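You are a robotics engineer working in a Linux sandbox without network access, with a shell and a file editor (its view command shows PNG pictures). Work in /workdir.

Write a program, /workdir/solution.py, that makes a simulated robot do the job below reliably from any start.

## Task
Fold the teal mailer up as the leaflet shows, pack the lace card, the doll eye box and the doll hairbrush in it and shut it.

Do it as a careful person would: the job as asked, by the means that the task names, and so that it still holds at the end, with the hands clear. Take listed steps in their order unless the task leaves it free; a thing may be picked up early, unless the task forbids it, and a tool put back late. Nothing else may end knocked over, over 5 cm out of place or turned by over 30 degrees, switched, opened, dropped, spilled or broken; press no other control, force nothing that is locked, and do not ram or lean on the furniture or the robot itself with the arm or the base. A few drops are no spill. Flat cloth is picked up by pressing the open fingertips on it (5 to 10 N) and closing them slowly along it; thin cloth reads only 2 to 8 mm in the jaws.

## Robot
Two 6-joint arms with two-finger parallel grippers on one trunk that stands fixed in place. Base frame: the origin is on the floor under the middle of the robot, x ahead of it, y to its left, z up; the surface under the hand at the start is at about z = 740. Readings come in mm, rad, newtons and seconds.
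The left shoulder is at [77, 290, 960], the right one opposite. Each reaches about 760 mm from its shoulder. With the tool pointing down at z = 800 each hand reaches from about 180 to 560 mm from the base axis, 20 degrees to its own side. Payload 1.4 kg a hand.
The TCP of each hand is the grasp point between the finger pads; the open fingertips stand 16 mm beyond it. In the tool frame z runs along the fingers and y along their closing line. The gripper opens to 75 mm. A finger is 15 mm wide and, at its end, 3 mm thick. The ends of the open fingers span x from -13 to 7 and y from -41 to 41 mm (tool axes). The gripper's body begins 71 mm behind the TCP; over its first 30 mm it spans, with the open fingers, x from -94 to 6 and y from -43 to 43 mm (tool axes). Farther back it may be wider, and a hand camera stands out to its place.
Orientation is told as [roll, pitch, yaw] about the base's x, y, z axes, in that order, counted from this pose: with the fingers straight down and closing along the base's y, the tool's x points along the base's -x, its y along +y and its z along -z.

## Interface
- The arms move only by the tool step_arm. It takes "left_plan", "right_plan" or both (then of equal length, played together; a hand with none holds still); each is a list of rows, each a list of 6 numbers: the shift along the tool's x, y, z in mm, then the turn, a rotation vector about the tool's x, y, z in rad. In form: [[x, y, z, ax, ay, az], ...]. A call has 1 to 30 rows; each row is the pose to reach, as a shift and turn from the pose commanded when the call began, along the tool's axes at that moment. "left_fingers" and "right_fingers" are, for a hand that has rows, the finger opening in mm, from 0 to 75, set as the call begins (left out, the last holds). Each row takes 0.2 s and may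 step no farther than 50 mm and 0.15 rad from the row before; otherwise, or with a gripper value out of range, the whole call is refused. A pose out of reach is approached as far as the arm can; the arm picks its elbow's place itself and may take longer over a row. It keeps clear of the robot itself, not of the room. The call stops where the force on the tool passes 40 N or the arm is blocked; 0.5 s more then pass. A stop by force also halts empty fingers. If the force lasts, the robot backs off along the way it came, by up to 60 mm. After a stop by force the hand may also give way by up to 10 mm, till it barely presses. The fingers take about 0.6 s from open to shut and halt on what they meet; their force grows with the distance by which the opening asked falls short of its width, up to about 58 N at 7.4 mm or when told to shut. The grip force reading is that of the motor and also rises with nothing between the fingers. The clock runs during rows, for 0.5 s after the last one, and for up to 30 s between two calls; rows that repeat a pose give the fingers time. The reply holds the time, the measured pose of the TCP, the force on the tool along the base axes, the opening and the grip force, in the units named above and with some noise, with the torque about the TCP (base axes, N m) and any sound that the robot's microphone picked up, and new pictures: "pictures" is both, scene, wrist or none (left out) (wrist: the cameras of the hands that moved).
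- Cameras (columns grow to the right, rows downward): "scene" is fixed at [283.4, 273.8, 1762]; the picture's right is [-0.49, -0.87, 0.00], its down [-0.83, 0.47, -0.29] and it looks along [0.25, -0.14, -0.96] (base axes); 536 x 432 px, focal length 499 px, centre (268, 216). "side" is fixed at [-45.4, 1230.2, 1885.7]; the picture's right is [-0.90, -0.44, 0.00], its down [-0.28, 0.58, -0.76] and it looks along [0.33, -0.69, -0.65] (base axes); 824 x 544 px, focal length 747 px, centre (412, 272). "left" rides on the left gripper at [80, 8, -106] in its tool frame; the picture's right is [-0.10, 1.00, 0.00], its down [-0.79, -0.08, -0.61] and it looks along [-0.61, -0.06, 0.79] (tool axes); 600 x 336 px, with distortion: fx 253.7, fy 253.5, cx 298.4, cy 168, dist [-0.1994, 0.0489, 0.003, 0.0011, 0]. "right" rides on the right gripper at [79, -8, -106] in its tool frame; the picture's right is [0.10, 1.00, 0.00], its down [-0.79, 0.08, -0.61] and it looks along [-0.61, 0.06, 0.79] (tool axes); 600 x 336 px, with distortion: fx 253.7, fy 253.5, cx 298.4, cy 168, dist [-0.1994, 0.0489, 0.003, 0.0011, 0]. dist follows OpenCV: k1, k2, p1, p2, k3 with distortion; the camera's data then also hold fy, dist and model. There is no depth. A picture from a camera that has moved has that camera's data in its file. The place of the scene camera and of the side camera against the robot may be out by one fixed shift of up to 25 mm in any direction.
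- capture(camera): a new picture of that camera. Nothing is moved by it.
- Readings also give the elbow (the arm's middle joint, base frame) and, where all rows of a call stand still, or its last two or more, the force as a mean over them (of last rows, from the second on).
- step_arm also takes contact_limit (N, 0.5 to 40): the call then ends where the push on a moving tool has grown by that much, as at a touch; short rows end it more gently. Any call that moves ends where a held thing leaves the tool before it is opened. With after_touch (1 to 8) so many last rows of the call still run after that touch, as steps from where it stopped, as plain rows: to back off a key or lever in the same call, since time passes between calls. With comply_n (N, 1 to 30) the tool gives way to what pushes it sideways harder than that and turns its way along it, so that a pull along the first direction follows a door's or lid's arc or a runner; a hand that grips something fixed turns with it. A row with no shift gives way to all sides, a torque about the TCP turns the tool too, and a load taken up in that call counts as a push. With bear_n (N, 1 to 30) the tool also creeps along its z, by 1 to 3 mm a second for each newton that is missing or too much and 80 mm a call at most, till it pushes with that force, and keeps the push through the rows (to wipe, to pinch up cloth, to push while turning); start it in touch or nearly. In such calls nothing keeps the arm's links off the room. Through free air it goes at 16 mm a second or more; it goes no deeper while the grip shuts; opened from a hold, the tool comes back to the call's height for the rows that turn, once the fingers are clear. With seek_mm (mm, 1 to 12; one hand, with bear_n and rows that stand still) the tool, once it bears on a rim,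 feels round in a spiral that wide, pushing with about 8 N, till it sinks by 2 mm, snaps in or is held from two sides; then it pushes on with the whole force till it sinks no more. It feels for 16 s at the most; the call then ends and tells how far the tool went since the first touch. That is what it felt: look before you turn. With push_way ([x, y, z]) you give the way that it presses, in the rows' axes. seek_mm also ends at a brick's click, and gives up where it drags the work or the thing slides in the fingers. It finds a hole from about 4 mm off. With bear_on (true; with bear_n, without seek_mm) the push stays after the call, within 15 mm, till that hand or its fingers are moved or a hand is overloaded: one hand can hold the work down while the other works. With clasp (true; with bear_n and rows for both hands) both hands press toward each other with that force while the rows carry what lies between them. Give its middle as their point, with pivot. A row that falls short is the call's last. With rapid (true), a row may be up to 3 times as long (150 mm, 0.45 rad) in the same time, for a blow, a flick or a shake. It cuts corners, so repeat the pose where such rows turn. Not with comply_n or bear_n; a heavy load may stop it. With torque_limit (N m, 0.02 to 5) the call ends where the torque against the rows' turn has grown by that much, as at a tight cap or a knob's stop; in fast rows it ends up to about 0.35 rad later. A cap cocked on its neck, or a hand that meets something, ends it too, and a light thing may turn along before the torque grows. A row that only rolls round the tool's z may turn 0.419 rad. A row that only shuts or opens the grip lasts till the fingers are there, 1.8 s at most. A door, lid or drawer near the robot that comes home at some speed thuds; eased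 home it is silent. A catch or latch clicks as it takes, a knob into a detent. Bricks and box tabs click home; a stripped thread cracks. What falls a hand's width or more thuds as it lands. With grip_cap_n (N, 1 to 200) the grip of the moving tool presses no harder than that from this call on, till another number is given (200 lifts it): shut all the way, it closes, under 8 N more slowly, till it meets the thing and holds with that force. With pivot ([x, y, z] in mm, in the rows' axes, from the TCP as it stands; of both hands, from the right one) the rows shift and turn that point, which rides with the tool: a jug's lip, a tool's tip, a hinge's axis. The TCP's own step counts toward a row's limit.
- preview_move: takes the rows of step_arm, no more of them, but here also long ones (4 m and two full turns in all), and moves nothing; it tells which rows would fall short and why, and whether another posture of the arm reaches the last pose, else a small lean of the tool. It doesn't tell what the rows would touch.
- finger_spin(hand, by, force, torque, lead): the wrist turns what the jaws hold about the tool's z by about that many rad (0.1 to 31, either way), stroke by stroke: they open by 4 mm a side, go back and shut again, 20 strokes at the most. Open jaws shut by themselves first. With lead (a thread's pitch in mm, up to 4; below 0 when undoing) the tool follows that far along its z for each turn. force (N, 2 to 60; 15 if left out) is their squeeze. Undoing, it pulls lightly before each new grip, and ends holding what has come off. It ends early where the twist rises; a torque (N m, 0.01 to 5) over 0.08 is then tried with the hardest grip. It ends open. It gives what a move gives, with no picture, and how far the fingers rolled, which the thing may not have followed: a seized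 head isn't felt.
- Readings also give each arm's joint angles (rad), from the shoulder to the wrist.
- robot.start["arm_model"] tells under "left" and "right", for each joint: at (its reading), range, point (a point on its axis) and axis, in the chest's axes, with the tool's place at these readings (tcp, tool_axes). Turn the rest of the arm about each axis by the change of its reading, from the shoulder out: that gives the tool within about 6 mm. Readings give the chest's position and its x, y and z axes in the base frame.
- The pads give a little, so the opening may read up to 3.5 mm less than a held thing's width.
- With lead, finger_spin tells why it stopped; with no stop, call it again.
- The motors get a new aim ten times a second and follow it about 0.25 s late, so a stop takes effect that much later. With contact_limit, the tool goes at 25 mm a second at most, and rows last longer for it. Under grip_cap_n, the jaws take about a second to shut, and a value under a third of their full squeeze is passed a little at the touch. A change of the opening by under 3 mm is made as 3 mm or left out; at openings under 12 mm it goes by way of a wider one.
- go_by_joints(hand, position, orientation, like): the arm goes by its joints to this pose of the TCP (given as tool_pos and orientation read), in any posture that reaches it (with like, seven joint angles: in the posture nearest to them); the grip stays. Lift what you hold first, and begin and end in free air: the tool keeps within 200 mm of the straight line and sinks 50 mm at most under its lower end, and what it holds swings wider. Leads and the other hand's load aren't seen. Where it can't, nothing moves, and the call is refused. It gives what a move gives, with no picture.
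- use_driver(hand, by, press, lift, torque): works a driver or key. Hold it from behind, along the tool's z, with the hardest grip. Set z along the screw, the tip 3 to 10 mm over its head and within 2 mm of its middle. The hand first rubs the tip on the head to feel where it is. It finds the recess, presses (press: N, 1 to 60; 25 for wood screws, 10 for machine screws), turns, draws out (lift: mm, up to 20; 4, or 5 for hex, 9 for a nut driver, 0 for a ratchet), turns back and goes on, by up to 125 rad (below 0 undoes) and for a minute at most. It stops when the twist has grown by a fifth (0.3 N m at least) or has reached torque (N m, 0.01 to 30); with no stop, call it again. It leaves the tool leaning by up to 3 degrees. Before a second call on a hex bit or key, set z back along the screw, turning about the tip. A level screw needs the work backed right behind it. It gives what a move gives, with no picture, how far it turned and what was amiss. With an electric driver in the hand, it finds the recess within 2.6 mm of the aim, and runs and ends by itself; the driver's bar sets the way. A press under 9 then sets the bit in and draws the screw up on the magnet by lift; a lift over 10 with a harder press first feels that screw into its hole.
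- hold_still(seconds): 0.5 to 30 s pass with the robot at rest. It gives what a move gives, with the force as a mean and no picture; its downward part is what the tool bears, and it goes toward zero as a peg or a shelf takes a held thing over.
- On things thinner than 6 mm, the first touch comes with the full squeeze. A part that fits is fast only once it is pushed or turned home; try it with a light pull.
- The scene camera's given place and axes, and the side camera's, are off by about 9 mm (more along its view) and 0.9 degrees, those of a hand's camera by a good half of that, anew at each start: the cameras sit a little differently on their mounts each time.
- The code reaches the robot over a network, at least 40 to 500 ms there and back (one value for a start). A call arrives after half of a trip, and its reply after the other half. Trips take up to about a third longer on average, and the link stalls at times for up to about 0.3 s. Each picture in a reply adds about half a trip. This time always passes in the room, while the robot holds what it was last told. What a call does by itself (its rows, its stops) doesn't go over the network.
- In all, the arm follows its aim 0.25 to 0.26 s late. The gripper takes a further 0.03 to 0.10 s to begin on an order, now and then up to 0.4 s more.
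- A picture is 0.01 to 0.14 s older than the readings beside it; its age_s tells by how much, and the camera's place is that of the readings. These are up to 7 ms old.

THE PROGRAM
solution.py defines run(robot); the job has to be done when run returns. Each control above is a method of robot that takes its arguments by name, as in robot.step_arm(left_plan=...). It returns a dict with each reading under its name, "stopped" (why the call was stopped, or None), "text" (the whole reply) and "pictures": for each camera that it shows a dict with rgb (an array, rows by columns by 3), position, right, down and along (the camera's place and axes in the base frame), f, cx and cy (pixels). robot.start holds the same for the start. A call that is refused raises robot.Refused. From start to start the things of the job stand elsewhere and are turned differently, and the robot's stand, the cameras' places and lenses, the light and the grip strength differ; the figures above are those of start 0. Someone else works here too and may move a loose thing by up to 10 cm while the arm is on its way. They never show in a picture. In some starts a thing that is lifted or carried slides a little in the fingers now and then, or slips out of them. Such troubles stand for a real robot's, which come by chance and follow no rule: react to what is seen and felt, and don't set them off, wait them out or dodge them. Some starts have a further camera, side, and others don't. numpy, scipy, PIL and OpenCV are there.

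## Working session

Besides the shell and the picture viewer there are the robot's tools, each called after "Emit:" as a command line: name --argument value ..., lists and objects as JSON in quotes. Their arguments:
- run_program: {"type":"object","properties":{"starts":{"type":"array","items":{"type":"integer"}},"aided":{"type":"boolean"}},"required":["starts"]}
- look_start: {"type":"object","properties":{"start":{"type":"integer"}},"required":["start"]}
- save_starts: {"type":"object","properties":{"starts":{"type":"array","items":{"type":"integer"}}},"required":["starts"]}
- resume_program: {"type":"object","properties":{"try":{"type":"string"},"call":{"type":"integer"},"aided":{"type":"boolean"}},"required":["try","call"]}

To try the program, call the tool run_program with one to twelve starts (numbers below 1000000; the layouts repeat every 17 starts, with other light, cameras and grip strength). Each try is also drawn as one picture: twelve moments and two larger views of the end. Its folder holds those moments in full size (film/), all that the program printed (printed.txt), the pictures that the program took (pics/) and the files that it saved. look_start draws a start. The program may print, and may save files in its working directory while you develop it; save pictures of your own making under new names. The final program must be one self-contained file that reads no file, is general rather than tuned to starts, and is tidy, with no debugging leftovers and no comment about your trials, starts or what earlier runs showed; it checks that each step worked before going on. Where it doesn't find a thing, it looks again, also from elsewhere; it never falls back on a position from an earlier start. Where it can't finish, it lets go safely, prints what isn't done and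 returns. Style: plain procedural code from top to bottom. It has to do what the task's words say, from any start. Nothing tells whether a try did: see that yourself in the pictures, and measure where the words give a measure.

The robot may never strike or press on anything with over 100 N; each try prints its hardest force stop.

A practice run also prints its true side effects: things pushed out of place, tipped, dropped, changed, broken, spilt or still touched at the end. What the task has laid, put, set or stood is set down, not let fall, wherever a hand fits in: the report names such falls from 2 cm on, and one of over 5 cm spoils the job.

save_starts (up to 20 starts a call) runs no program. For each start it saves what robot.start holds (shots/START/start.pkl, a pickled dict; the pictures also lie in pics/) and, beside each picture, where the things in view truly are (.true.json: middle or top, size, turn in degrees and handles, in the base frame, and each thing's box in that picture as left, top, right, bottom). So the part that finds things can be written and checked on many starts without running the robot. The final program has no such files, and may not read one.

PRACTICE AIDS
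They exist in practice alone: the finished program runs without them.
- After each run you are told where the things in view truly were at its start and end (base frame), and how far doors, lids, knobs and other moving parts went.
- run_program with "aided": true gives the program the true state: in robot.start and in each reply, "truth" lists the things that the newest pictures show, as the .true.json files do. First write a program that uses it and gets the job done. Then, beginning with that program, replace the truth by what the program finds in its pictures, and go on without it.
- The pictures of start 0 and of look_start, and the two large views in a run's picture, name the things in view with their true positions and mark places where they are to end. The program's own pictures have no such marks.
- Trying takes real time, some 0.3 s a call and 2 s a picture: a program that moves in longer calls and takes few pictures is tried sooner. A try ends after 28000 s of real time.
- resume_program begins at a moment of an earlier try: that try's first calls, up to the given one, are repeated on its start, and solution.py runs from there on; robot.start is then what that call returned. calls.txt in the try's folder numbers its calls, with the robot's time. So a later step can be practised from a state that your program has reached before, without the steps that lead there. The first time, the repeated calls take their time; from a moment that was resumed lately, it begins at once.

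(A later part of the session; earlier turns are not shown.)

```bash
cd /workdir && cat src/h_walls.py src/g_fold.py
```

```text
# ---------------------------------------------------------------- the front and back walls

def slide_blank(goal, within):
    """Slides the mailer, with its side walls still down, till it is within so many mm of a place, or nearly so after many drags."""
    for drags in range(8):
        miss = S.mailer.place - goal
        if max(np.hypot(*miss[:2]), 200 * abs(miss[2])) < within * max(1, drags / 2 - 0.5):
            return
        clear_way(goal)
        drag(goal)
        look()
    raise Trouble("the blank would not slide to its place")


def flat_place():
    return vec(min(379, S.station[0] - 57), 113, 0)


WALLS_PLACE = vec(389, 116, 0)
# The flaps that are creased first, so that a finger gets under them: hand, point of the edge, lean, camera, tilt, span.
CREASES = {"right inner": ("right", (0, -248.2), 20, 180, 48, 70), "front": ("left", (-133.8, 50), 0, 90, 42, 70),
           "left inner": ("left", (0, 248.2), 0, 180, 55, 70), "left wing": ("left", (205, 149.9), 35, 180, 60, 64)}


def crease(name):
    hand, point, lean, camera, tilt, span = CREASES[name]
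    slide_blank(flat_place(), 9)
    pinch_up(hand, name, point, aimed(0, lean, camera), tilt, span)


def lift_back_wall():
    R = aimed(-75, 60, 180)
    travel("left", tip_at(R, spot(178, 165, 30)), 0)
    follow("left", [tip_at(R, spot(178, 160, 6))], step=8)
    follow("left", [tip_at(R, spot(180, 125, 5)), tip_at(R, spot(182, 98, 5))], step=6, push=way(0, -1))
    angles = (2, 4, 7, 10, 14, 18, 23, 28, 34, 40, 47, 54, 61, 68, 75, 82, 89, 96, 103)
    sweep("left", "back", (182, 96, 5), lambda a: R, angles, [(0, -1, np.interp(a, (0, 20, 100), (1.5, 2.5, 1.5))) for a in angles], (2, 2, 4))
    follow("left", [tip_at(R, apply(panel_at("back", a), (182, 98, 5))) for a in range(96, 30, -8)], step=12)
    S.mailer.angles["back"] = 45


def bend_back_wall():
    def attitude_at(angle):
        return aimed(-72, np.interp(angle, (30, 45, 90, 110, 130, 150), (68, 72, 76, 76, 68, 56)), 180)

    def pose_at(angle, point):
        return tip_at(attitude_at(angle), apply(panel_at("back", angle), point))

    point = (146, 72, -6)
    follow("left", [pose_at(30, (165, 95, -5)), pose_at(32, point)], step=8)
    angles = range(40, 113, 8)
    sweep("left", "back", point, attitude_at, angles, [(0, 0, min((a - 40) / 20, 1.6)) for a in angles], (1, 2, 4))
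    sweep("left", "back", point, attitude_at, [114], (-2.5, 0, 1.8), (0.5, 1, 4))
    held = S.arms["right"].goal
    follow("right", [held, raised(held, way(-10, -25, 12)), raised(held, way(-30, -200, 30))], step=25)
    stand_by("right")
    sweep("left", "back", point, attitude_at, [122, 129, 135, 140, 144],
          [(-2.5, 0, 2), (-2.5, 0, 2.5), (-2.5, 0, 3), (-3, 0, 5), (-4, 0, 7)], (0.5, 1, 2))
    for f in (11, 13, 15): bear("left", way(-0.05 * f, 0, -f))
    S.arms["left"].extra = np.zeros(3)
    sweep("left", "back", point, attitude_at, [138, 128, 116, 104, 92], [(-2.5, 0, 3), (-2, 0, 1.3), (-1.5, 0, 1), (-1, 0, 0.5), (0, 0, 0)], (0.5, 0.5, 0.5))
    follow("left", [pose_at(65, point), raised(pose_at(65, point), way(10, 100, 0))], step=15)
    S.mailer.angles["back"] = 80


def fold_back_wall():
    slide_blank(flat_place(), 9)
    press_down("right", aimed(30, 37, 275), spot(-20, 57, CARD), force=13)
    lift_back_wall()
    bend_back_wall()


def front_attitude(angle):
    return slanted(np.interp(angle, (45, 90, 148), (0, 20, 36)), -np.interp(angle, (45, 90, 148), (18, 30, 40)), 270)


def raise_front_wall():
    """Sets the shut fingers down beside the front wall's edge and carries that round the crease with their side."""
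    start, out = S.mailer.angles["front"], way(-1, 0)
    angles = np.linspace(start, 88, 2 + int((88 - start) / 7))
    poses = [panel_at("front", angle) for angle in angles]
    edges = [apply(M, (-133.8, 60, 0)) for M in poses]
    firm, lift = np.interp(angles, (0, 60, 90), (5.5, 2, 1)), np.interp(angles, (20, 45, 90), (1.5, 2.8, 3.2))

    def at(edge, angle=start):
        return resting(front_attitude(angle), edge + 3.3 * out - min(edges[0][2] - TABLE, 20) * UP)

    travel("left", at(edges[0] + 11 * out + 28 * UP), 0)
    follow("left", [at(edges[0] + 10 * out + 7 * UP)], step=10)
    follow("left", [at(edges[0] + 7 * out), at(edges[0]), at(edges[0])], step=2, push=[-UP, -1.5 * UP, -firm[0] * out - 1.5 * UP])
    guide("left", list(map(at, edges[1:], angles[1:])), [M[:3, :3] for M in poses[1:]], np.c_[firm, 0 * firm, lift][1:], (0, 1, 3))
    S.arms["left"].extra = np.zeros(3)


def fold_front_wall():
    slide_blank(WALLS_PLACE, 7)
    press_down("right", aimed(70, 28, 272), spot(33, 42, CARD), force=13)
    raise_front_wall()
    point, angles = (-119, 60, -4), (95, 105, 115, 125, 132, 138, 143, 148, 150)
    sweep("left", "front", point, front_attitude, angles, np.outer([3, 3, 3, 3, 3.5, 5, 8, 11, 14], UP), (1, 1, 2))
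    follow("left", [tip_at(front_attitude(a), apply(panel_at("front", a), point)) for a in range(135, 64, -10)], step=10)
    follow("left", [tip_at(front_attitude(65), spot(-100, 65, 95))], step=15)
    S.mailer.angles["front"] = 80
    lift_off("right")


# ---------------------------------------------------------------- working on the mailer

def spot(u, v, z):
    """A point given in the mailer's frame."""
    return apply(on_table(*S.mailer.place), [u, v, z])


def way(u, v, z=0.0):
    """A direction given in the mailer's frame."""
    return on_table(*S.mailer.place)[:3, :3] @ vec(u, v, z)


def bearing(degrees):
    """A level direction, counted from the mailer's u toward its v."""
    return way(np.cos(np.radians(degrees)), np.sin(np.radians(degrees)))


def aimed(heading, lean, camera):
    """The tool's axes for fingers that lean toward one bearing with the camera toward another."""
    return attitude(leaning(bearing(heading), lean), bearing(camera))


def slanted(along, across, camera):
    """The tool's axes for fingers that lean by so many degrees toward the mailer's u and v."""
    return attitude(way(*np.tan(np.radians([along, across])), -1), bearing(camera))


def resting(R, point, opening=0.0):
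    """The pose in which the middle of the fingertips is over a point and their lowest corner as high as it."""
    corners = vec([(x, y, 0) for x in (-6.8, 6.7) for y in (-opening / 2 - 3.3, opening / 2 + 3.3)]) @ R.T
    return tip_at(R, point - UP * corners[:, 2].min())


def press_down(hand, R, point, opening=0.0, force=12.0):
    """Sets the fingertips on a point and leaves them pressing there."""
    pose = resting(R, point, opening)
    travel(hand, raised(pose, 28 * UP), opening)
    make_sure(hand)
    follow(hand, [raised(pose, 6 * UP)], step=8)
    follow(hand, [pose, pose], step=2, push=[0 * UP, -force * UP])


def lift_off(hand, height=28):
    pose = tip_at(S.arms[hand].goal[:3, :3], fingertip(hand))
    follow(hand, [pose, raised(pose, height * UP)], step=12)


# Where a fingertip may bear on the blank to slide it, on the hand's own side: the panel, u and how far out.
DRAG_POINTS = [("{} outer", 0, 145), ("{} outer", 42, 145), ("{} outer", -42, 145), ("{} back ear", 100, 120), ("lid", 190, 60),
               ("front", -100, 60), ("floor", -35, 65), ("floor", 35, 65), ("floor", 10, 0)]


def drag_paths(hand, goal, choices, opening=0):
    """Yields the poses in which a hand's fingertips can slide the blank to a place, with the motor angles at both ends.

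    They go a little beyond the place, as they slip on the card.
    """
    s, room, poses = SIDES[hand], surroundings(hand), panel_poses(S.mailer)
    for (panel, u, v), camera in product(choices, (90 * s, -90 * s, 130, -130, 180)):
        if apply(poses[panel.format(hand)], (u, v * s, 0))[2] > TABLE + 7:
            continue
        grip = inverse(poses["floor"]) @ resting(aimed(0, 0, camera), spot(u, v * s, CARD))
        shift = (on_table(*goal) @ grip - poses["floor"] @ grip)[:3, 3]
        beyond = unit(shift) * min(0.45 * np.linalg.norm(shift), 10)
        path = [raised(on_table(*(S.mailer.place + t * (goal - S.mailer.place))) @ grip, t * beyond) for t in np.linspace(0, 1, 8)]
        postures = [posture(hand, pose) for pose in (raised(path[0], 8 * UP), raised(path[0], 30 * UP), raised(path[-1], 30 * UP))]
        if all(q is not None for q in postures) and room(postures[0], opening) > 4:
            if min(box_gaps(PLATFORM, *arm_balls(hand, q, 0))[:-3].min() for q in postures) > 45:
                yield path, postures[1:]


def plan_drag(goal):
    """The paths toward a place or half way there, and their end: for both hands if they have room, else for one with open fingers."""
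    for stop in (goal, (S.mailer.place + goal) / 2):
        rights = list(drag_paths("right", stop, DRAG_POINTS))
        for left, left_ends in drag_paths("left", stop, DRAG_POINTS if rights else []):
            for right, right_ends in rights:
                gaps = [(balls_gap(guarded_balls("left", a), guarded_balls("right", b)), balls_gap(arm_balls("left", a, 0), arm_balls("right", b, 0)))
                        for a, b in zip(left_ends, right_ends)]
                if np.min(gaps) > 30 and np.linalg.norm(apply(left[0], TIP) - apply(right[0], TIP)) > 120:
                    return {"left": left, "right": right}, stop
    for stop, choice, hand in product((goal, stop), (("floor", 15, 0), ("floor", 0, 50), ("{} outer", 0, 135)), HANDS):
        for path, _ in drag_paths(hand, stop, [choice], 70):
            return {hand: path}, stop
    raise Trouble("neither hand gets at the blank")


def drag(goal):
    """Slides the blank toward a place under the fingertips."""
    (paths, goal), aims = plan_drag(goal), {}
    opening, force = (0, 6) if len(paths) == 2 else (70, 9)
    for hand, path in paths.items():
        press_down(hand, path[0][:3, :3], apply(path[0], TIP), opening, force)
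    count = max(len(between(*path[:2], 7, 0.04)) for path in paths.values())
    for hand, path in paths.items():
        rows = [part_way(A, B, k / count) for A, B in zip(path, path[1:]) for k in range(1, count + 1)]
        pushes = [force * (0.45 * unit(path[-1][:3, 3] - path[0][:3, 3]) - UP)] * (len(rows) + 5)
        aims[hand] = aims_along(hand, rows[:1] * 2 + rows + rows[-1:] * 3, pushes)
    send(aims)
    S.mailer.place = S.mailer.place + 0.8 * (goal - S.mailer.place)
    for hand in paths:
        lift_off(hand)


def panel_at(name, angle):
    """A panel's pose with its own fold at another angle."""
    return panel_poses(refolded({name: angle}))[name]


def sweep(hand, name, point, attitudes, angles, pushes, most):
    """Leads the fingertips round a crease with a point of its panel; forces are along the flat blank's axes."""
    poses = [panel_at(name, angle) for angle in angles]
    guide(hand, [tip_at(attitudes(angle), apply(M, point)) for angle, M in zip(angles, poses)], [M[:3, :3] for M in poses], pushes, most)
    S.mailer.angles[name] = angles[-1]


def bear(hand, *forces):
    """Presses with one force after the other, from wherever the fingertips have got to."""
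    for force in forces:
        follow(hand, [tip_at(S.arms[hand].goal[:3, :3], fingertip(hand))], step=8, push=force)


def turned(pose, point, rotation):
    """A pose turned about a point by a rotation vector."""
    R = turn(rotation)
    return frame(R, point - R @ point) @ pose


def pinch_poses(name, point, R, span, angles):
    """Poses of a hand with one fingertip beside a flap's edge and the other on its crease, as it tilts about that."""
    axis = way(*PANELS[name].axis)
    out = np.cross(UP, axis)
    middle = spot(*point, 0) - out * (span / 2 - 1.5)
    start = turned(resting(R, middle, span + 5), middle + out * span / 2, -axis * CARD / span)
    return [turned(start, middle - out * (span / 2 + 3) + CARD * UP, axis * np.radians(angle)) for angle in angles]


def pinch_up(hand, name, point, R, end, span):
    """Raises a flat flap: pinches it between its edge and its crease and tilts the hand."""
    poses = pinch_poses(name, point, R, span, np.r_[0, 0.3, np.linspace(6, end, 8), 0.62 * end])
    travel(hand, raised(poses[0], 28 * UP), span + 5)
    make_sure(hand)
    follow(hand, [raised(poses[0], 6 * UP)], step=8)
    settle(hand)
    follow(hand, poses[:2], step=2, push=[0 * UP, -15 * UP])
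    follow(hand, poses[1:2], push=-15 * UP, fingers=0, rest=8, grip_cap_n=9)
    follow(hand, poses[2:-1], step=14, push=-13 * UP)
    held = S.reply[hand + "_grip_width"] > span - 14
    follow(hand, poses[-1:], step=14, push=-8 * UP)
    follow(hand, poses[-1:], push=-8 * UP, fingers=75, rest=1, grip_cap_n=200)
    follow(hand, [poses[-1], raised(poses[-1], -30 * poses[-1][:3, 2])], step=12)
    S.mailer.angles[name] = (0.57 * end - 7) * held
```

```bash
cd /workdir && cat src/e_start.py src/f_hand.py src/l_run.py
```

```text
# ---------------------------------------------------------------- getting ready

PARKED = {hand: frame(turn([0, 0, 0.5 * s]) @ DOWN, [230, 430 * s, 1020]) for hand, s in SIDES.items()}


def begin(robot):
    S.robot, S.reply, S.stand, S.clicks, S.caution = robot, robot.start, np.zeros(6), 0, 0
    S.arms = {hand: make_arm(robot.start, hand) for hand in HANDS}
    S.fixed_cameras, S.sightings, S.stays, S.obstacles, S.things, S.packed = {}, [], [], [], {}, []
    S.mailer = make_mailer(400, 150, 0)
    for hand in HANDS:
        here = read_pose(robot.start, hand)
        jump(hand, frame(here[:3, :3], [*here[:2, 3], max(here[2, 3], 1000)]))
        follow(hand, [PARKED[hand]], step=45)


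def find_blank():
    """Finds the flat blank roughly: with the scene camera, or else with the left hand's."""
    for lookout in (None, (370, 330, 90, 0), (370, 180, 90, 0)):
        for view in views_from("left", [lookout]) if lookout else [take_view("scene")]:
            place, fit = search_mailer(view, np.radians(np.arange(-60, 61, 3)))
            if fit > 0.6:
                S.mailer.place = place
                S.stays.append(place)
                return
    raise Trouble("the blank was not found")


def viewpoints(hand, count):
    """Varied poses of a hand from which its camera sees much of the blank, in a short order."""
    arm, room, random, chosen = S.arms[hand], surroundings(hand), np.random.default_rng(len(S.sightings)), []
    middle = spot(40, 0, 0)
    middle = middle + unit(arm.points[0] - middle) * (1, 1, 0) * np.clip(np.hypot(*(arm.points[0] - middle)[:2]) - 510, 0, 130)
    for _ in range(300 * count):
        place = middle + random.uniform((-130, -200, 70), (60, 200, 190))
        heading = np.arctan2(*(place - arm.points[0])[1::-1])
        R = turn([0, 0, heading + random.uniform(-1.6, 1.6)]) @ turn([*random.uniform(-0.6, 0.6, 2), 0]) @ DOWN
        pose = frame(R, place)
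        eye, sight = apply(pose, [80, 0, -106]), R @ vec(-0.4, 0, 0.9)
        if sight[2] > -0.65 or np.linalg.norm(eye + sight * (TABLE - eye[2]) / sight[2] - middle) > 110 or place[0] > 560:
            continue
        q, miss = motor_angles(hand, pose, arm.q)
        if miss < 0.5 and min((q - arm.usable[:, 0]).min(), (arm.usable[:, 1] - q).min()) > 0.15 and room(q, 75) > 35:
            chosen.append((q[5], pose))
        if len(chosen) == count:
            break
    return [pose for _, pose in sorted(chosen, key=lambda c: c[0])]


def learn_arm(hand, count):
    """Looks at the flat blank from many poses and calibrates the arm by it."""
    for number, pose in enumerate(viewpoints(hand, count)):
        travel(hand, pose, 75 * (number % 2))
        call("hold_still", seconds=0.5)
        known = sum(s.hand == hand for s in S.sightings)
        if add_sighting(take_view(hand), wide=known < 4) and known in (0, 1, 3):
            calibrate()
    travel(hand, PARKED[hand], 75)
    return calibrate()


def get_ready():
    """Calibrates both arms and the scene camera on the flat blank, then finds the furniture and the things."""
    for hand in HANDS:
        for _ in range(3):
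            if sum(s.hand == hand for s in S.sightings) < 9:
                if not S.sightings or S.sightings[-1].hand == hand:
                    find_blank()
                learn_arm(hand, 12)
    view = take_view("scene")
    S.fixed_cameras["scene"] = view.camera = locate_camera(view, S.mailer, FIXED_SPREAD, (30, 20, 12, 6, 3, 3))[0]
    views = [view] + views_from("right", LOOKOUTS[:3])
    S.station, fit = locate_station(views)
    if fit < 0.3:
        raise Trouble("the other work on the table was not made out")
    S.obstacles = [(vec(low) + (*S.station, TABLE), vec(high) + (*S.station, TABLE), skin) for low, high, skin in FURNITURE]
    find_things(LOOKS, views)


# ---------------------------------------------------------------- keeping clear

def make_hand_balls():
    """Balls that fill the hand (tool frame): middle, radius and the sign with which each follows the opening."""
    balls = []
    for z, back, thick in ((14, -7.5, 3.3), (6, -10, 4), (-4, -17, 5), (-15, -27, 7), (-28, -39, 11), (-44, -55, 19), (-62, -90, 20)):
        for x in np.linspace(back + thick / 2, 8 - thick / 2, 2 + int((8 - back) / max(thick, 9))):
            balls += [(x, s * thick / 2, z, thick / 2, s) for s in (-1, 1)]
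    balls += [(x, y, -86, 16, 0) for x in np.linspace(-80, -8, 4) for y in np.linspace(-31, 31, 4)]
    balls += [(-44, 0, z, 32, 0) for z in (-115, -140, -166)] + [(-82, 0, -112, 16, 0)]
    balls += [(x, 0, z, 8, 0) for x, z in ((0, -120), (20, -119), (40, -118), (60, -117))] + [(88, 0, -113, 22, 0)]
    return vec(balls)


HAND_BALLS = make_hand_balls()
THING_BALL = 10.0
PLATFORM = (vec(-300, -430, 815), vec(150, 430, 892), 0)


def make_panel_sides():
    """For each panel, the lines (normal, distance) around it."""
    sides = np.zeros((len(PANELS), 8, 3))
    for number, panel in enumerate(PANELS.values()):
        hull = cv2.convexHull(panel.outline.astype(np.float32))[:, 0].astype(float)
        normals = unit(np.roll(hull, -1, 0) - hull)[:, ::-1] * (1, -1)
        sides[number] = np.c_[normals, (normals * hull).sum(1)][np.arange(8) % len(hull)]
    return sides


PANEL_SIDES = make_panel_sides()


def arm_balls(hand, q, opening):
    """The middles and radii of balls that fill a hand and its arm at these motor angles."""
    arm = S.arms[hand]
    M, axes, points = forward(arm, link_angles(arm.errors, q, 0, weight_torques(arm, q)))
    middles = apply(M, np.vstack([HAND_BALLS[:, :3] + np.outer(HAND_BALLS[:, 4], (0, opening / 2, 0)), arm.load]))
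    along = unit(points[3] - points[2])
    over = np.cross(along, axes[2])
    bend = points[2] + 60 * (0.97 * over + 0.24 * along) * np.sign(np.dot(over, points[2] - points[1]) + 1e-9)
    links = [(points[4] + 25 * axes[4], 38), (points[3], 38), ((points[3] + points[4]) / 2, 36), (points[2], 50)]
    links += [(bend + t * (points[3] - bend), 36) for t in np.linspace(0, 0.8, 5)]
    links += [(points[1] + t * (points[2] - points[1]), 45) for t in (0.3, 0.55, 0.8)]
    middles = np.vstack([middles, [p for p, _ in links]])
    return apply(base_pose(arm, arm.errors, S.stand), middles), np.r_[HAND_BALLS[:, 3], [THING_BALL] * len(arm.load), [r for _, r in links]]


def panel_gaps(poses, middles, radii):
    """The gap between each panel and each ball."""
    local = np.einsum("pji,pnj->pni", poses[:, :3, :3], middles - poses[:, None, :3, 3])
    beside = (np.einsum("pki,pni->pnk", PANEL_SIDES[..., :2], local[..., :2]) - PANEL_SIDES[:, None, :, 2]).max(2)
    return np.hypot(np.maximum(beside, 0), np.maximum(abs(local[..., 2] - CARD / 2) - CARD / 2, 0)) - radii


def box_gaps(box, middles, radii):
    """The gap between each ball and a box (low corner, high corner, thickness of a rounded skin)."""
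    return np.linalg.norm(middles - np.clip(middles, box[0], box[1]), axis=1) - box[2] - radii


def guarded_balls(hand, aim):
    """Balls along an arm's commanded pose, as large as the robot keeps clear of its other arm."""
    M, _, points = forward(S.arms[hand], aim)
    middles = np.vstack([np.linspace(points[2], points[3], 7), np.linspace(points[3], points[4], 3)[1:],
                         np.linspace(points[5], apply(M, [-44, 0, -70]), 3)])
    return middles, np.r_[[66] * 7, [48] * 5]


def balls_gap(a, b):
    return (cdist(a[0], b[0]) - a[1][:, None] - b[1]).min()


def other(hand):
    return HANDS[1 - HANDS.index(hand)]


def thing_balls(name, place):
    """The middles of balls that fill a thing where it lies."""
    half = vec(SIZES[name]) / 2 - THING_BALL + 1
    return apply(on_table(*place), [(u, v, 8) for u in np.linspace(-half[0], half[0], 5) for v in (-half[1], half[1])])


def things_gap(middles, radii, but=None):
    gaps = [(cdist(thing_balls(name, place), middles) - radii).min() for name, place in S.things.items() if name != but]
    return min(gaps, default=np.inf) - THING_BALL


def surroundings(hand, target=None):
    """A function that tells how much room a hand and its arm have at given motor angles and opening.

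    With a thing as their target, the fingers may touch that and the table.
    """
    poses, mate = vec(list(panel_poses(S.mailer).values())), S.arms[other(hand)]
    mate_balls, mate_guard = arm_balls(other(hand), mate.q, mate.opening), guarded_balls(other(hand), mate.aim)
    first = (HAND_BALLS[:, 2] > -35).sum() if target else 0

    def room(q, opening):
        middles, radii = arm_balls(hand, q, opening)
        gaps = [(middles[:, 2] - TABLE - radii)[first:].min(), panel_gaps(poses, middles, radii).min(), things_gap(middles, radii, target),
                balls_gap((middles, radii), mate_balls) - 10, balls_gap(guarded_balls(hand, q), mate_guard) + 10,
                box_gaps(PLATFORM, middles[:-3], radii[:-3]).min() - 21]
        return min(gaps + [box_gaps(box, middles, radii).min() for box in S.obstacles])
    return room


def joint_line(a, b):
    count = int(np.ceil(max(abs(b - a) / vec(0.07, 0.07, 0.08, 0.12, 0.12, 0.14)))) + 1
    return list(np.linspace(a, b, count + 1)[1:])


def posture(hand, pose):
    """The motor angles for a true pose, or None where it is out of reach."""
    arm = S.arms[hand]
    wrist = apply(pose, [-44, 0, -166]) - arm.points[0]
    if np.hypot(*wrist[:2]) > 610:
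        return None
    heading = arm.axes[0, 2] * np.arctan2(wrist[1], wrist[0])
    for seed in (arm.q, *[vec(heading, 0.5, 1.6, 0.6, 1.57, roll) for roll in (0, 1.5, -1.5)]):
        q, miss = motor_angles(hand, pose, seed)
        if miss < 1:
            return q
    return None


def find_way(hand, ends, opening, margin):
    """Motor angles on a way between two ends (motor angles, pose) that keeps a margin from everything, or None."""
    room, random, stops = surroundings(hand), np.random.default_rng(S.caution), [q for q, _ in ends]
    slack = [(q, room(q, opening)) for q in stops]

    def link(a, b):
        clear = all(room(q, opening) > min([margin] + [gap - 2 + margin * abs(q - e).max() for e, gap in slack]) for q in joint_line(a, b))
        return clear * (1e-3 + np.linalg.norm(b - a))

    links = vec([[0, link(*stops)], [0, 0]])
    for attempt in range(70):
        lengths, previous = dijkstra(links, directed=False, indices=0, return_predecessors=True)
        if np.isfinite(lengths[1]):
            aims, at = [], 1
            while at:
                aims, at = joint_line(stops[previous[at]], stops[at]) + aims, previous[at]
            return aims
        q, pose = ends[attempt % 2]
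        stop = motor_angles(hand, raised(pose, random.normal(0, 40, 3) + (UP - pose[:3, 2]) * random.uniform(0, 120)), q)[0]
        if attempt % 5 == 4:
            stop = stop + (motor_angles(hand, PARKED[hand], stops[0])[0] - stop) * random.uniform(0.3, 1, 6)
        stop = np.clip(stop, *(S.arms[hand].usable + (0.15, -0.15)).T)
        if room(stop, opening) > margin:
            links = np.pad(links, (0, 1))
            for i in {0, 1, *np.argsort([np.linalg.norm(s - stop) for s in stops])[:6].tolist()}:
                links[i, -1] = link(stops[i], stop)
            stops.append(stop)
    return None


def travel(hand, pose, fingers=None):
    """Takes a hand through free air to a true pose, by a detour where the direct way is too tight.

    The other hand makes way if it is idle. Fingers close only half way there, so that they catch nothing they have just left.
    """
    arm, end = S.arms[hand], posture(hand, pose)
    if end is None:
        raise Trouble(f"the {hand} hand cannot reach {pose[:3, 3].round()}")
    mate = other(hand)
    guard = guarded_balls(mate, S.arms[mate].aim)
    in_way = min(balls_gap(guarded_balls(hand, q), guard) for q in np.linspace(arm.q, end, 6)[1:]) < 35 + S.caution
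    if in_way and fingertip(mate)[2] > TABLE + 200 and not len(S.arms[mate].load) and pose is not PARKED[hand]:
        travel(mate, PARKED[mate])
    for margin in sorted({22 + S.caution, 22, 15, 9}, reverse=True):
        aims = find_way(hand, [(arm.q, true_pose(hand)), (end, pose)], max(fingers or 0, arm.opening), margin)
        if aims:
            aims += [end + np.sign(end - ([arm.q] + aims)[-2]) * (FRICTION + arm.errors[12:18])] * 2
            arm.goal, arm.push, arm.extra = pose, np.zeros(3), np.zeros(3)
            if fingers is not None and fingers < arm.opening - 10 and fingertip(hand)[2] < TABLE + 200:
                send({hand: aims[:len(aims) // 2]})
                aims = aims[len(aims) // 2:]
            return send({hand: aims}, {hand: fingers})
    raise Trouble(f"the {hand} hand finds no free way to {pose[:3, 3].round()}")


# ---------------------------------------------------------------- placing the fingertips

def attitude(pointing, camera_side):
    """The tool's axes for fingers that point one way, with the hand's camera (tool x) toward another."""
    z = unit(pointing)
    x = unit(camera_side - z * np.dot(camera_side, z))
    return vec([x, np.cross(z, x), z]).T


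def leaning(way, degrees):
    """Pointing down, and by so many degrees along a level way."""
    return unit(way) * np.sin(np.radians(degrees)) - UP * np.cos(np.radians(degrees))


def tip_at(R, point, tip=TIP):
    return frame(R, vec(point) - R @ tip)
# ---------------------------------------------------------------- the job

def fold(names, least, step, *arguments):
    """Repeats a step till the pictures show these folds at so many degrees or more."""
    for tries_left in range(4, -1, -1):
        if min(S.mailer.angles[name] for name in names) >= least:
            return
        if not tries_left:
            raise Trouble(f"the mailer's {names[0]} would not fold")
        try:
            step(*arguments)
        except Trouble as trouble:
            back_off(trouble)
        look(names)


def do_job():
    for name in CREASES:
        fold([name], 11, crease, name)
    fold(["back"], 70, fold_back_wall)
    fold(["front"], 73, fold_front_wall)
    for name in ("right front ear", "right back ear", "left front ear", "left back ear"):
        fold([name], 72, fold_ear, name)
    for side in HANDS:
        fold([f"{side} outer"], 80, fold_side, side)
    for name in LOOKS:
        if name not in S.packed:
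            pack(name)
    for side in HANDS:
        fold([f"{side} wing"], 82, fold_wing, side)
    fold(["tuck"], 50, bend_tuck)
    fold(["lid"], 83, shut_lid)


def run(robot):
    begin(robot)
    try:
        get_ready()
        do_job()
    except Trouble as trouble:
        back_off(trouble)
        print("Not finished:", trouble)
```

```bash
cd /workdir && cat src/b_arm.py src/f_look.py && cat dev/harness.py
```

```text
# ---------------------------------------------------------------- the arms' model

JOINTS, ELBOW = [0, 1, 3, 4, 5, 6], 2
CHEST = vec(0, 0, 960)
TIP = vec(-0.7, 0, 16)
STIFFNESS = vec(80, 80, 80, 10, 10, 10)
FRICTION = vec(4, 14.5, 11, 9, 7, 8) / 1000
# With the command much farther ahead of the tool than this, the robot takes the arm for blocked.
MOST_LEAD = 92.0
# What is estimated for an arm, as (expected, spread): joint offsets, flex under weight (rad per N m),
# backlash, the place of its base and the place of its camera on the mount.
ARM_GUESS = np.r_[np.zeros(6), vec(0, 0.75, 2.5, 9, 9, 0) / 1000, vec(3, 1.2, 1, 0.8, 1.6, 0.7) / 1000, np.zeros(12)]
ARM_SPREAD = np.r_[vec(8, 12, 12, 40, 30, 45) / 1000, vec(0.01, 0.5, 1, 3, 5, 0.01) / 1000, np.full(6, 0.001),
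                   [12, 4, 2.5, 0.002, 0.002, 0.002], [4, 4, 8, 0.007, 0.007, 0.007]]


def read_pose(reply, hand):
    return frame(Rotation.from_euler("xyz", reply[hand + "_orientation"]).as_matrix() @ DOWN, reply[hand + "_tool_pos"])


def camera_pose(picture):
    return frame(squared_up(vec([picture["right"], picture["down"], picture["along"]]).T), picture["position"])


def make_arm(start, hand):
    model = start["arm_model"][hand]
    arm = SimpleNamespace(
        at=vec(model["at"])[JOINTS], limits=vec(model["range"])[JOINTS], axes=unit(vec(model["axis"])[JOINTS]),
        points=vec(model["point"])[JOINTS] + CHEST, home=frame(squared_up(vec(model["tool_axes"]).T), model["tcp"] + CHEST),
        mount=inverse(read_pose(start, hand)) @ camera_pose(start["pictures"][hand]),
        errors=ARM_GUESS.copy(), commanded=read_pose(start, hand), opening=start[hand + "_grip_width"])
    arm.usable = arm.limits.copy()
    arm.usable[ELBOW, 0] = np.radians(21)
    arm.q, arm.aim, arm.way, arm.push = arm.at.copy(), arm.at.copy(), np.zeros(6), np.zeros(3)
    arm.extra, arm.contact, arm.load, arm.lost = np.zeros(3), TIP, np.zeros((0, 3)), True
    return arm


def forward(arm, q):
    """The TCP's pose as the motors read it, with each joint's axis and a point on it."""
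    M, axes, points = np.eye(4), np.zeros((6, 3)), np.zeros((6, 3))
    for i in range(6):
        axes[i], points[i] = M[:3, :3] @ arm.axes[i], M[:3, :3] @ arm.points[i] + M[:3, 3]
        R = turn(arm.axes[i] * (q[i] - arm.at[i]))
        M = M @ frame(R, arm.points[i] - R @ arm.points[i])
    return M @ arm.home, axes, points


def solve_joints(arm, goal, q):
    """Joint angles near q for a pose as the motors read it, and how far they miss it."""
    weights, q = vec(1, 1, 1, 200, 200, 200), np.array(q)
    for _ in range(60):
        M, axes, points = forward(arm, q)
        miss = np.r_[goal[:3, 3] - M[:3, 3], rotvec_of(goal[:3, :3] @ M[:3, :3].T)] * weights
        if np.linalg.norm(miss) < 0.02:
            break
        Jm = np.vstack([np.cross(axes, M[:3, 3] - points).T, axes.T]) * weights[:, None]
        step = np.linalg.solve(Jm.T @ Jm + 20 * np.eye(6), Jm.T @ miss)
        q = np.clip(q + step * min(1, 0.4 / (abs(step).max() + 1e-12)), *arm.limits.T)
    return q, np.linalg.norm(miss)


def weight_torques(arm, q):
    M, axes, points = forward(arm, q)
    links = [(1.47, 2, points[1:3].mean(0)), (0.98, 3, points[2:4].mean(0)), (0.47, 4, points[3:5].mean(0)),
             (0.4, 5, points[5]), (0.7, 6, apply(M, [-44, 0, -90]))]
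    lever = np.stack([axes[:, 1], -axes[:, 0], np.zeros(6)], 1)
    torques = np.zeros(6)
    for mass, n, middle in links:
        torques[:n] += 9.81e-3 * mass * ((middle - points[:n]) * lever[:n]).sum(1)
    return torques


def base_pose(arm, errors, stand):
    foot = frame(np.eye(3), arm.points[0])
    chest = frame(np.eye(3), CHEST)
    return chest @ nudge(stand) @ inverse(chest) @ foot @ nudge(errors[18:24]) @ inverse(foot)


def link_angles(errors, q, way, torques):
    return q + errors[:6] + errors[6:12] * torques - errors[12:18] * way


def true_pose(hand):
    """Where the TCP really is, by the last readings."""
    arm = S.arms[hand]
    q = link_angles(arm.errors, arm.q, arm.way, weight_torques(arm, arm.q))
    return base_pose(arm, arm.errors, S.stand) @ forward(arm, q)[0]


def true_mount(arm):
    return arm.mount @ nudge(arm.errors[24:30])


def motor_angles(hand, goal, near):
    """The motor angles, backlash aside, that bring the TCP to a true pose, and how far they miss it."""
    arm = S.arms[hand]
    seed = np.clip(near, *arm.usable.T) + arm.errors[:6]
    q, miss = solve_joints(arm, inverse(base_pose(arm, arm.errors, S.stand)) @ goal, seed)
    q = q - arm.errors[:6] - arm.errors[6:12] * weight_torques(arm, q)
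    return q, miss + 200 * np.abs(q - np.clip(q, *arm.usable.T)).sum()


# ---------------------------------------------------------------- moving

def call(name, **arguments):
    """Runs a control of the robot and keeps its readings."""
    try:
        reply = getattr(S.robot, name)(**arguments)
    except S.robot.Refused as refusal:
        raise Trouble(f"{name} was refused: {refusal}") from None
    if "left_tool_pos" in reply:
        S.reply = reply
        S.clicks += reply["text"].count("click")
        for hand, arm in S.arms.items():
            arm.q = solve_joints(arm, read_pose(reply, hand), vec(reply[hand + "_joint angles"])[JOINTS])[0]
            arm.way = np.clip((arm.aim - arm.q) / (0.5 * FRICTION), -1, 1)
    return reply


def part_way(A, B, share):
    return frame(turn(share * rotvec_of(B[:3, :3] @ A[:3, :3].T)) @ A[:3, :3], A[:3, 3] + share * (B[:3, 3] - A[:3, 3]))


def between(A, B, step, angle=0.1):
    """Even poses from A (left out) to B."""
    twist = twist_of(inverse(A) @ B)
    n = int(max(1, np.ceil(np.linalg.norm(twist[:3]) / step), np.ceil(np.linalg.norm(twist[3:]) / angle)))
    return [part_way(A, B, i / n) for i in range(1, n + 1)]


def lose_command(*hands):
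    """Notes that the robot has changed the commanded poses; they are near the measured ones."""
    for hand in hands:
        arm = S.arms[hand]
        arm.commanded, arm.aim, arm.lost = read_pose(S.reply, hand), arm.q.copy(), True


def send(aims, fingers=None, jolts=0, **options):
    """Plays lists of motor aims, one list a hand, in as many calls as they need.

    Card that comes free between the fingers ends a call; unless a thing is being carried, the rest is then played on.
    So it is after as many stops by force as jolts are expected.
    """
    rows = {hand: [] for hand in aims}
    for i in range(max(len(a) for a in aims.values())):
        legs = {hand: (rows[hand][-1] if i else (S.arms[hand].commanded, None), a[min(i, len(a) - 1)]) for hand, a in aims.items()}
        legs = {hand: (last[0], forward(S.arms[hand], aim)[0], aim) for hand, (last, aim) in legs.items()}
        n = max(len(between(A, B, 48, 0.145)) for A, B, _ in legs.values())
        for hand, (A, B, aim) in legs.items():
            rows[hand] += [(part_way(A, B, k / n), aim) for k in range(1, n + 1)]
    for first in range(0, len(next(iter(rows.values()))), 30):
        arguments = dict(options)
        for hand in aims:
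            arm, part = S.arms[hand], rows[hand][first:first + 30]
            arguments[hand + "_plan"] = [twist_of(inverse(arm.commanded) @ pose).tolist() for pose, _ in part]
            arm.commanded, arm.aim = part[-1][0], solve_joints(arm, *part[-1])[0]
            if fingers and fingers.get(hand) is not None:
                arguments[hand + "_fingers"] = arm.opening = float(fingers[hand])
        reply = call("step_arm", **arguments)
        if reply["stopped"]:
            done = first + int((re.findall(r"row (\d+)", reply["stopped"]) or [1])[0]) - 1
            rest = {hand: [aim for _, aim in rows[hand][done:]] if hand in aims else [arm.aim] for hand, arm in S.arms.items()}
            lose_command(*HANDS)
            if "left the tool" in reply["stopped"] and not any(len(arm.load) for arm in S.arms.values()):
                return send(rest, fingers, jolts, **options)
            if "force on the tool" in reply["stopped"] and jolts:
                return send(rest, fingers, jolts - 1, **options)
            raise Trouble(reply["stopped"])
        for hand in aims:
            if f"{hand} hand out of reach" in reply["text"]:
                lose_command(hand)
                S.caution += 8
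                raise Trouble(f"the {hand} arm was held back")
    return reply


def aims_along(hand, path, pushes):
    """Motor aims that lead the TCP through true poses in spite of friction and backlash, exerting these forces."""
    arm = S.arms[hand]
    lash = arm.errors[12:18]
    before, way, aims = arm.q - lash * arm.way, arm.way.copy(), []
    for pose, force in zip(path, pushes):
        q, miss = motor_angles(hand, pose, before)
        if miss > 3:
            raise Trouble(f"the {hand} hand cannot reach {pose[:3, 3].round()}")
        way = np.clip(way + (q - before) / 0.0012, -1, 1)
        M, axes, points = forward(arm, q)
        levers = np.cross(axes, apply(M, arm.contact) - points)
        lead = levers @ force / 1000 / STIFFNESS
        lead *= MOST_LEAD / max(MOST_LEAD, np.linalg.norm(lead @ levers))
        aims.append(np.clip(q + way * (FRICTION + lash) + lead, *arm.usable.T))
        before = q
    arm.goal, arm.push = path[-1], pushes[-1]
    return aims


def rows_to(hand, poses, step, push):
    """Poses and forces, row by row, of straight lines through poses; push (N) is one force for all or one for each."""
    arm, path, pushes = S.arms[hand], [], []
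    last, last_force = arm.goal, arm.push
    for pose, force in zip(poses, np.broadcast_to(np.zeros(3) if push is None else push, (len(poses), 3))):
        leg = between(last, pose, step, min(0.13, 0.03 + step / 200))
        leg += [pose] * (int(np.linalg.norm(force - last_force) / 2) - len(leg))
        path += leg
        pushes += list(np.linspace(last_force, force, len(leg) + 1)[1:])
        last, last_force = pose, force
    return path, pushes


def follow(hand, poses, step=20, fingers=None, push=None, rest=1, **options):
    """Moves in straight lines through true poses, step mm to a row."""
    path, pushes = rows_to(hand, poses, step, push)
    return send({hand: aims_along(hand, path + path[-1:] * rest, pushes + pushes[-1:] * rest)}, {hand: fingers}, **options)


def settle(hand, within=0.8):
    """Works off what is left between the hand and its goal in free air."""
    arm = S.arms[hand]
    for _ in range(4):
        if np.linalg.norm(true_pose(hand)[:3, 3] - arm.goal[:3, 3]) < within:
            break
        short = motor_angles(hand, arm.goal, arm.q)[0] - (arm.q - arm.errors[12:18] * arm.way)
        pushing = np.sign(short) * (arm.aim - arm.q) > 0.5 * FRICTION
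        aim = np.where(pushing, arm.aim + short, arm.q + short + 0.85 * np.sign(short) * FRICTION)
        send({hand: [np.where(abs(short) > 0.001, aim, arm.aim)] * 2})


def jump(hand, pose):
    """Goes to a true pose by the joints, which also makes the commanded pose known."""
    arm = S.arms[hand]
    arm.aim = motor_angles(hand, pose, arm.q)[0]
    target = forward(arm, arm.aim)[0]
    angles = Rotation.from_matrix(target[:3, :3] @ DOWN).as_euler("xyz")
    call("go_by_joints", hand=hand, position=target[:3, 3].tolist(), orientation=angles.tolist(), like=np.insert(arm.aim, 2, 0).tolist())
    arm.commanded, arm.goal, arm.lost = target, pose, False


def fingertip(hand):
    return apply(true_pose(hand), TIP)


def guide(hand, poses, axes, pushes, most, step=8, fingers=None, slack=24):
    """Leads the fingertips through poses against a load, pushing harder where they trail, by slack mm at most.

    The pushes expected and the most that is added to them (N) are given along each pose's own axes.
    """
    arm, count = S.arms[hand], len(poses)
    for pose, R, push in zip(poses, np.broadcast_to(axes, (count, 3, 3)), np.broadcast_to(pushes, (count, 3))):
        follow(hand, [pose], step=step, fingers=fingers, push=R @ (push + arm.extra), rest=0)
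        lag = apply(pose, TIP) - fingertip(hand)
        if np.linalg.norm(lag) > slack:
            raise Trouble(f"the {hand} fingers are held up")
        M, joints, points = forward(arm, arm.q)
        levers = np.cross(joints, apply(M, TIP) - points)
        give = levers.T @ (levers / STIFFNESS[:, None]) / 1000
        more = 0.7 * np.linalg.solve(give + 1.5 * np.eye(3), lag)
        arm.extra = np.clip(arm.extra + R.T @ more, -vec(most), most)
# ---------------------------------------------------------------- looking

# Where the right hand looks down on the table from: x, y, its camera's bearing and its lean away from that.
LOOKOUTS = [(410, -10, 90, -5), (420, -170, 90, -5), (400, -340, -90, -5), (330, -120, 180, 0), (450, -150, 200, 15)]


def high_pose(x, y, camera, lean, height):
    toward = turn([0, 0, np.radians(camera)])[:, 0]
    return tip_at(attitude(leaning(-toward, lean), toward), (x, y, TABLE + height))


def has_room(hand, pose):
    q = posture(hand, pose)
    return q is not None and surroundings(hand)(q, 0) > 28


def views_from(hand, lookouts):
    views = []
    for pose in [high_pose(*lookout, 210) for lookout in lookouts]:
        if has_room(hand, pose):
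            travel(hand, pose, 0)
            call("hold_still", seconds=0.5)
            views.append(take_view(hand))
    return views


def stand_by(*hands):
    """Takes hands to where they are out of the way and their cameras see the mailer."""
    for hand in hands:
        s = SIDES[hand]
        points = np.linspace(S.mailer.place[:2] + (-40, 160 * s), (300, 260 * s), 4)
        poses = [high_pose(*point, camera * s, 10, 230) for point in points for camera in (70, 95)]
        travel(hand, next((pose for pose in poses if has_room(hand, pose)), PARKED[hand]), 0)
        if S.arms[hand].lost:
            jump(hand, S.arms[hand].goal)


def look(changed=(), hands=HANDS):
    """Reads the mailer's place and folds, of which some may have changed; searches for it if need be. Gives the views."""
    for _ in range(3):
        try:
            stand_by(*hands)
        except Trouble as trouble:
            if hands != HANDS:
                raise
            back_off(trouble)
            continue
        call("hold_still", seconds=0.5)
        views, known = [take_view(name) for name in (*hands, "scene")], S.mailer
        results = [(read_mailer(views, changed), S.mailer)]
        for view in views[::-1]:
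            if results[-1][0] > 0.8:
                break
            S.mailer = refolded({}, known)
            S.mailer.place = search_mailer(view, known.place[2] + np.radians(np.arange(-45, 46, 3)))[0]
            results.append((read_mailer(views, changed), S.mailer))
        share, S.mailer = max(results, key=lambda result: result[0])
        if share > 0.7:
            return views
        changed = FOLDS
    raise Trouble("the mailer could not be made out")


def make_sure(hand):
    """Checks from close by that the mailer is still where it was last seen."""
    view = take_view(hand)
    found, expected = rim_counts([view], [view.camera], S.mailer, PANELS, 6)
    if found.sum() < 0.45 * expected.sum() - 10:
        raise Trouble("the mailer is not where it was")


def find_things(names, views=()):
    """Finds things in these views, or else from one lookout after the other."""
    missing, lookouts = list(names), list(LOOKOUTS)
    while missing:
        for name in list(missing):
            fits = [locate_thing(view, name, vec(S.station[0] + 30, -160), 310) for view in views]
            fit, place = max(fits, key=lambda result: result[0], default=(0, None))
            if fit > SURE:
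                S.things[name] = place
                missing.remove(name)
        if missing and not lookouts:
            raise Trouble(f"the {missing[0]} was not found")
        if missing:
            views = views_from("right", [lookouts.pop(0)])


def withdraw(hand):
    """Stops a hand pressing; it lets go of the card, or puts a thing back where it took it, and rises."""
    arm, width = S.arms[hand], S.reply[hand + "_grip_width"]
    arm.goal, arm.push, arm.extra, arm.contact = true_pose(hand), np.zeros(3), np.zeros(3), TIP
    if len(arm.load) and width > 5:
        return put_on_table(*S.taken)
    arm.load = np.zeros((0, 3))
    if fingertip(hand)[2] < TABLE + 215:
        inward = unit((arm.points[0] - fingertip(hand)) * (1, 1, 0)) * (arm.q[ELBOW] < 0.9)
        send({hand: [arm.q] * 4}, {hand: min(width + 20 * (width > arm.opening + 1), 75)}, grip_cap_n=200)
        for back in (72, 45, 20):
            pose = raised(arm.goal, (98 - back) * UP - back * arm.goal[:3, 2] + 15 * inward)
            q = posture(hand, pose)
            if q is not None and box_gaps(PLATFORM, *arm_balls(hand, q, 0))[:-3].min() > 25:
                return follow(hand, [pose], step=10)


def back_off(trouble):
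    print("Backing off:", trouble)
    for hand in HANDS:
        for _ in range(2):
            try:
                withdraw(hand)
                break
            except Trouble as more:
                print("Backing off:", more)


# ---- development harness (not part of the final program)
import pickle, os, time, json, copy, traceback
np.set_printoptions(precision=1, suppress=True, linewidth=200)
import builtins; QUIET=[True]; _out=open('out.txt','w')
def print(*a,**k):
    builtins.print(*a,**k,file=_out,flush=True)
    if not QUIET[0]: builtins.print(*a,**k)
LOG=[]; NCALL=[0]; TRUTH={}; VIEWS=[]; DEBUG=set(); STOP=[None]
I=lambda x:' '.join(f'{v:.0f}' for v in x)
def tname(k): return k.replace(' wall top',' top').replace(' wall','').replace('lid wing','wing').replace('tuck flap','tuck')
short=lambda k:''.join(w[0].upper() for w in k.split()[:-1])+k.split()[-1]
_call=call
def call(name,**a):
    r=_call(name,**a); NCALL[0]+=1
    for t in r.get('truth',[]): TRUTH[tname(t['name'].replace('teal mailer ',''))]=dict(t,n=NCALL[0])
    if r.get('stopped') and 'left the tool' not in r['stopped']: print('STOPPED',NCALL[0],r['stopped'])
    for l in r['text'].split('\n'):
        if 'out of reach' in l: print('  REACH',NCALL[0],l[:6],l[55:160])
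        if any(w in l.lower() for w in('sound','click','thud','heard')): print('  SOUND',NCALL[0],l)
    LOG.append(dict(n=NCALL[0],name=name,r={k:v for k,v in r.items() if k!='pictures'},true={h:true_pose(h) for h in HANDS},q={h:S.arms[h].q.copy() for h in HANDS},aim={h:S.arms[h].aim.copy() for h in HANDS},goal={h:getattr(S.arms[h],'goal',None) for h in HANDS}))
    return r
_take=take_view
def take_view(name):
    v=_take(name); v.n=NCALL[0]; v.truth={k:t for k,t in TRUTH.items() if t['n']==NCALL[0]}
    w=copy.copy(v); del w.teal,w.bright,w.tint,w.free; w.mailer=copy.deepcopy(S.mailer); w.hands={h:true_pose(h) for h in HANDS}; w.qs={h:S.arms[h].q.copy() for h in HANDS}; w.openings={h:S.reply[h+'_grip_width'] for h in HANDS}; VIEWS.append(w); return v
def checkpoint():
    call('hold_still',seconds=0.5)
    pickle.dump({k:v for k,v in vars(S).items() if k!='robot'},open(f'ck_{NCALL[0]}.pkl','wb')); return NCALL[0]
def restore(robot):
    import glob
    for f in sorted(glob.glob('/workdir/runs/*/ck_[0-9]*.pkl'),reverse=True):
        if os.path.basename(f)!='ck_%d.pkl'%RESUME[1] or os.path.basename(os.path.dirname(f))!=RESUME[0]: continue
        vars(S).update(pickle.load(open(f,'rb'))); S.robot=robot; NCALL[0]=RESUME[1]
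        for a in S.arms.values(): a.lost=getattr(a,'lost',True)
        S.caution=getattr(S,'caution',0)
        if abs(robot.start['time_s']-S.reply['time_s'])>.3: print('TIME MISMATCH',robot.start['time_s'],S.reply['time_s'])
        return
    raise SystemExit('no checkpoint')
def dump(): pickle.dump(dict(log=LOG,views=VIEWS,S={k:v for k,v in vars(S).items() if k!='robot'}),open('log.pkl','wb'))
def note(label,cams=('scene',),only=None):
    n0=NCALL[0]; [take_view(c) for c in cams]
    m=TRUTH.get('teal mailer',{}); A={k:t['now'] for k,t in TRUTH.items() if 'now' in t and t['n']>n0 and k in FOLDS}
    print(f"  {label} [{NCALL[0]}] {I(m.get('centre',[]))} y{m.get('yaw',0)+90:.0f} t{m.get('tilt')}",' '.join(f"{short(k)}={a:.0f}" for k,a in sorted(A.items()) if abs(a)>1.5 and (not only or any(o in k for o in only))))
def here(h): return apply(inverse(on_table(*S.mailer.place)),fingertip(h))
def rep(h,s,c=('side',),only=None): note(f'{s} push {I(S.arms[h].push)}|tip {I(here(h))}|lag {I(apply(S.arms[h].goal,TIP)-fingertip(h))}|w{S.reply[h+"_grip_width"]:.0f}',c,only)
SHARE=[]; _read=read_mailer
def read_mailer(*a,**k): r=_read(*a,**k); SHARE.append(r); return r
_look=look; LAST={}; LAGS={}
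def look(changed=(),hands=HANDS):
    n0=NCALL[0]; SHARE.clear(); who=traceback.extract_stack(limit=2)[0].name
    try: views=_look(changed,hands)
    finally:
        m=TRUTH.get('teal mailer'); A=S.mailer.angles; p=S.mailer.place
        T={k:t['now'] for k,t in TRUTH.items() if 'now' in t and t['n']>n0 and k in FOLDS}
        off=f" off {I(p[:2]-m['centre'][:2])} {np.degrees(p[2])-90-m['yaw']:.0f}"+(f" TILT{m['tilt']}" if m.get('tilt') else '') if m and m['n']>n0 else ''
        show=[k for k in FOLDS if k in changed or abs(A[k]-T.get(k,A[k]))>5 or abs(A[k]-LAST.get(k,0))>6]; LAST.update(A)
        print(f"{who[:9]} t{S.reply['time_s']:.0f} ({I(p[:2])} {np.degrees(p[2]):.0f}){off} s"+','.join('%.0f'%(100*s) for s in SHARE),' '.join(f"{short(k)}={A[k]:.0f}"+(f"/{T[k]:.0f}" if k in T else '') for k in show),*[f'{k[:6]}~{v:.0f}' for k,v in LAGS.items()],end=' '); LAGS.clear()
    print('ck',checkpoint() if len(hands)==2 else '-')
    if STOP[0] and STOP[0](): raise SystemExit
    return views
_sure=make_sure
def make_sure(hand):
    view=take_view(hand); f,e=rim_counts([view],[view.camera],S.mailer,PANELS,6)
    if f.sum()<.75*e.sum(): print('  sure',NCALL[0],f.sum(),e.sum())
    if f.sum()<0.45*e.sum()-10: raise Trouble("the mailer is not where it was")
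_locate=locate_thing; FITS=[]
def locate_thing(view,name,middle,reach):
    f,p=_locate(view,name,middle,reach); t=TRUTH.get(name); FITS.append(f"{name[-4:]}:{view.name[0]}{100*f:.0f}"+(f"({I(p[:2]-t['centre'][:2])} {wrap(np.degrees(p[2])-t['yaw'],360 if 'brush' in name else 180):.0f})" if t else '')); return f,p
def flush(label):
    print(' ',label,*FITS); FITS.clear()
_find=find_things
def find_things(*a,**k):
    try: _find(*a,**k)
    finally: flush('find')
_pick=pick_up
def pick_up(name,grasp):
    try: _pick(name,grasp)
    finally: flush(f"pick[{NCALL[0]}] c{grasp.cost:.1f} p{grasp.pitch} t{grasp.turn} w{S.reply['right_grip_width']:.0f}")
_back=back_off
def back_off(trouble):
    print('  at',NCALL[0],[f.name for f in traceback.extract_tb(trouble.__traceback__)][1:],end=' '); _back(trouble)
_ready=get_ready
def get_ready():
    _ready(); print('ready',len(S.sightings),'station',I(S.station),'ck',checkpoint())
_run=run; RESUME=None
def run(robot):
    t=time.time()
    try:
        if RESUME: restore(robot); main()
        else: _run(robot)
    except SystemExit: pass
    except Trouble as e: print('TROUBLE',e)
    except Exception: print(traceback.format_exc()); builtins.print('CRASH')
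    finally: dump(); QUIET[0]=False; print('real',round(time.time()-t),'cpu',round(time.process_time()),'sim',S.reply['time_s'])
def main(): do_job()
_guide=guide; WATCH=dict(every=0,cams=('scene',),only=None,n=0)
def guide(hand,poses,axes,pushes,most,step=8,fingers=None,slack=24):
    c=len(poses)
    for pose,R,push in zip(poses,np.broadcast_to(axes,(c,3,3)),np.broadcast_to(pushes,(c,3))):
        try: _guide(hand,[pose],R,push,most,step,fingers,slack); WATCH['n']+=1
        finally: who=[f.name for f in traceback.extract_stack() if f.name not in('sweep','guide','lead_side')][-1]; LAGS[who]=max(LAGS.get(who,0),np.linalg.norm(apply(pose,TIP)-fingertip(hand)))
        if WATCH['every'] and (WATCH['n']-1)%WATCH['every']==0: rep(hand,hand[0],WATCH['cams'],WATCH['only'])
def end_of(side,label,cams=('scene','side')):
    n0=NCALL[0]
    for c in cams:
        take_view(c)
        if all(TRUTH.get(f'{side} {k}',{}).get('n',0)>n0 for k in('outer','top','inner')): break
    A={k:TRUTH[k]['now'] for k in FOLDS if k in TRUTH and TRUTH[k]['n']>n0 and 'now' in TRUTH[k]}; g=lambda k:A.get(f'{side} {k}',np.nan)
    o,t,i=np.radians([g('outer'),g('top'),g('inner')]); v=73*np.cos(o)+7*np.cos(o+t)+70.2*np.cos(o+t+i); z=73*np.sin(o)+7*np.sin(o+t)+70.2*np.sin(o+t+i)
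    print(f"  {label} [{NCALL[0]}] o{g('outer'):.0f} t{g('top'):.0f} i{g('inner'):.0f} end {v+7:.1f} {z-2.8:.1f} | tip {I(here(side))} w{S.reply[side+'_grip_width']:.1f} g{S.reply[side+'_grip_force']:.0f} F{I(S.reply[side+'_contact_force'])} clicks {S.clicks}")
_job=do_job
def do_job():
    _job(); n0=NCALL[0]
    for c in ('scene','left','right')+(('side',) if 'side' in S.robot.start.get('pictures',{}) or RESUME else ()):
        try: take_view(c)
        except Trouble: pass
    g=lambda k:(f"{TRUTH[k]['now']:.0f}"+('' if TRUTH[k]['n']>n0 else '?')) if k in TRUTH and 'now' in TRUTH[k] else '-'
    print('END',*[f'{short(k)}={g(k)}' for k in FOLDS])
```

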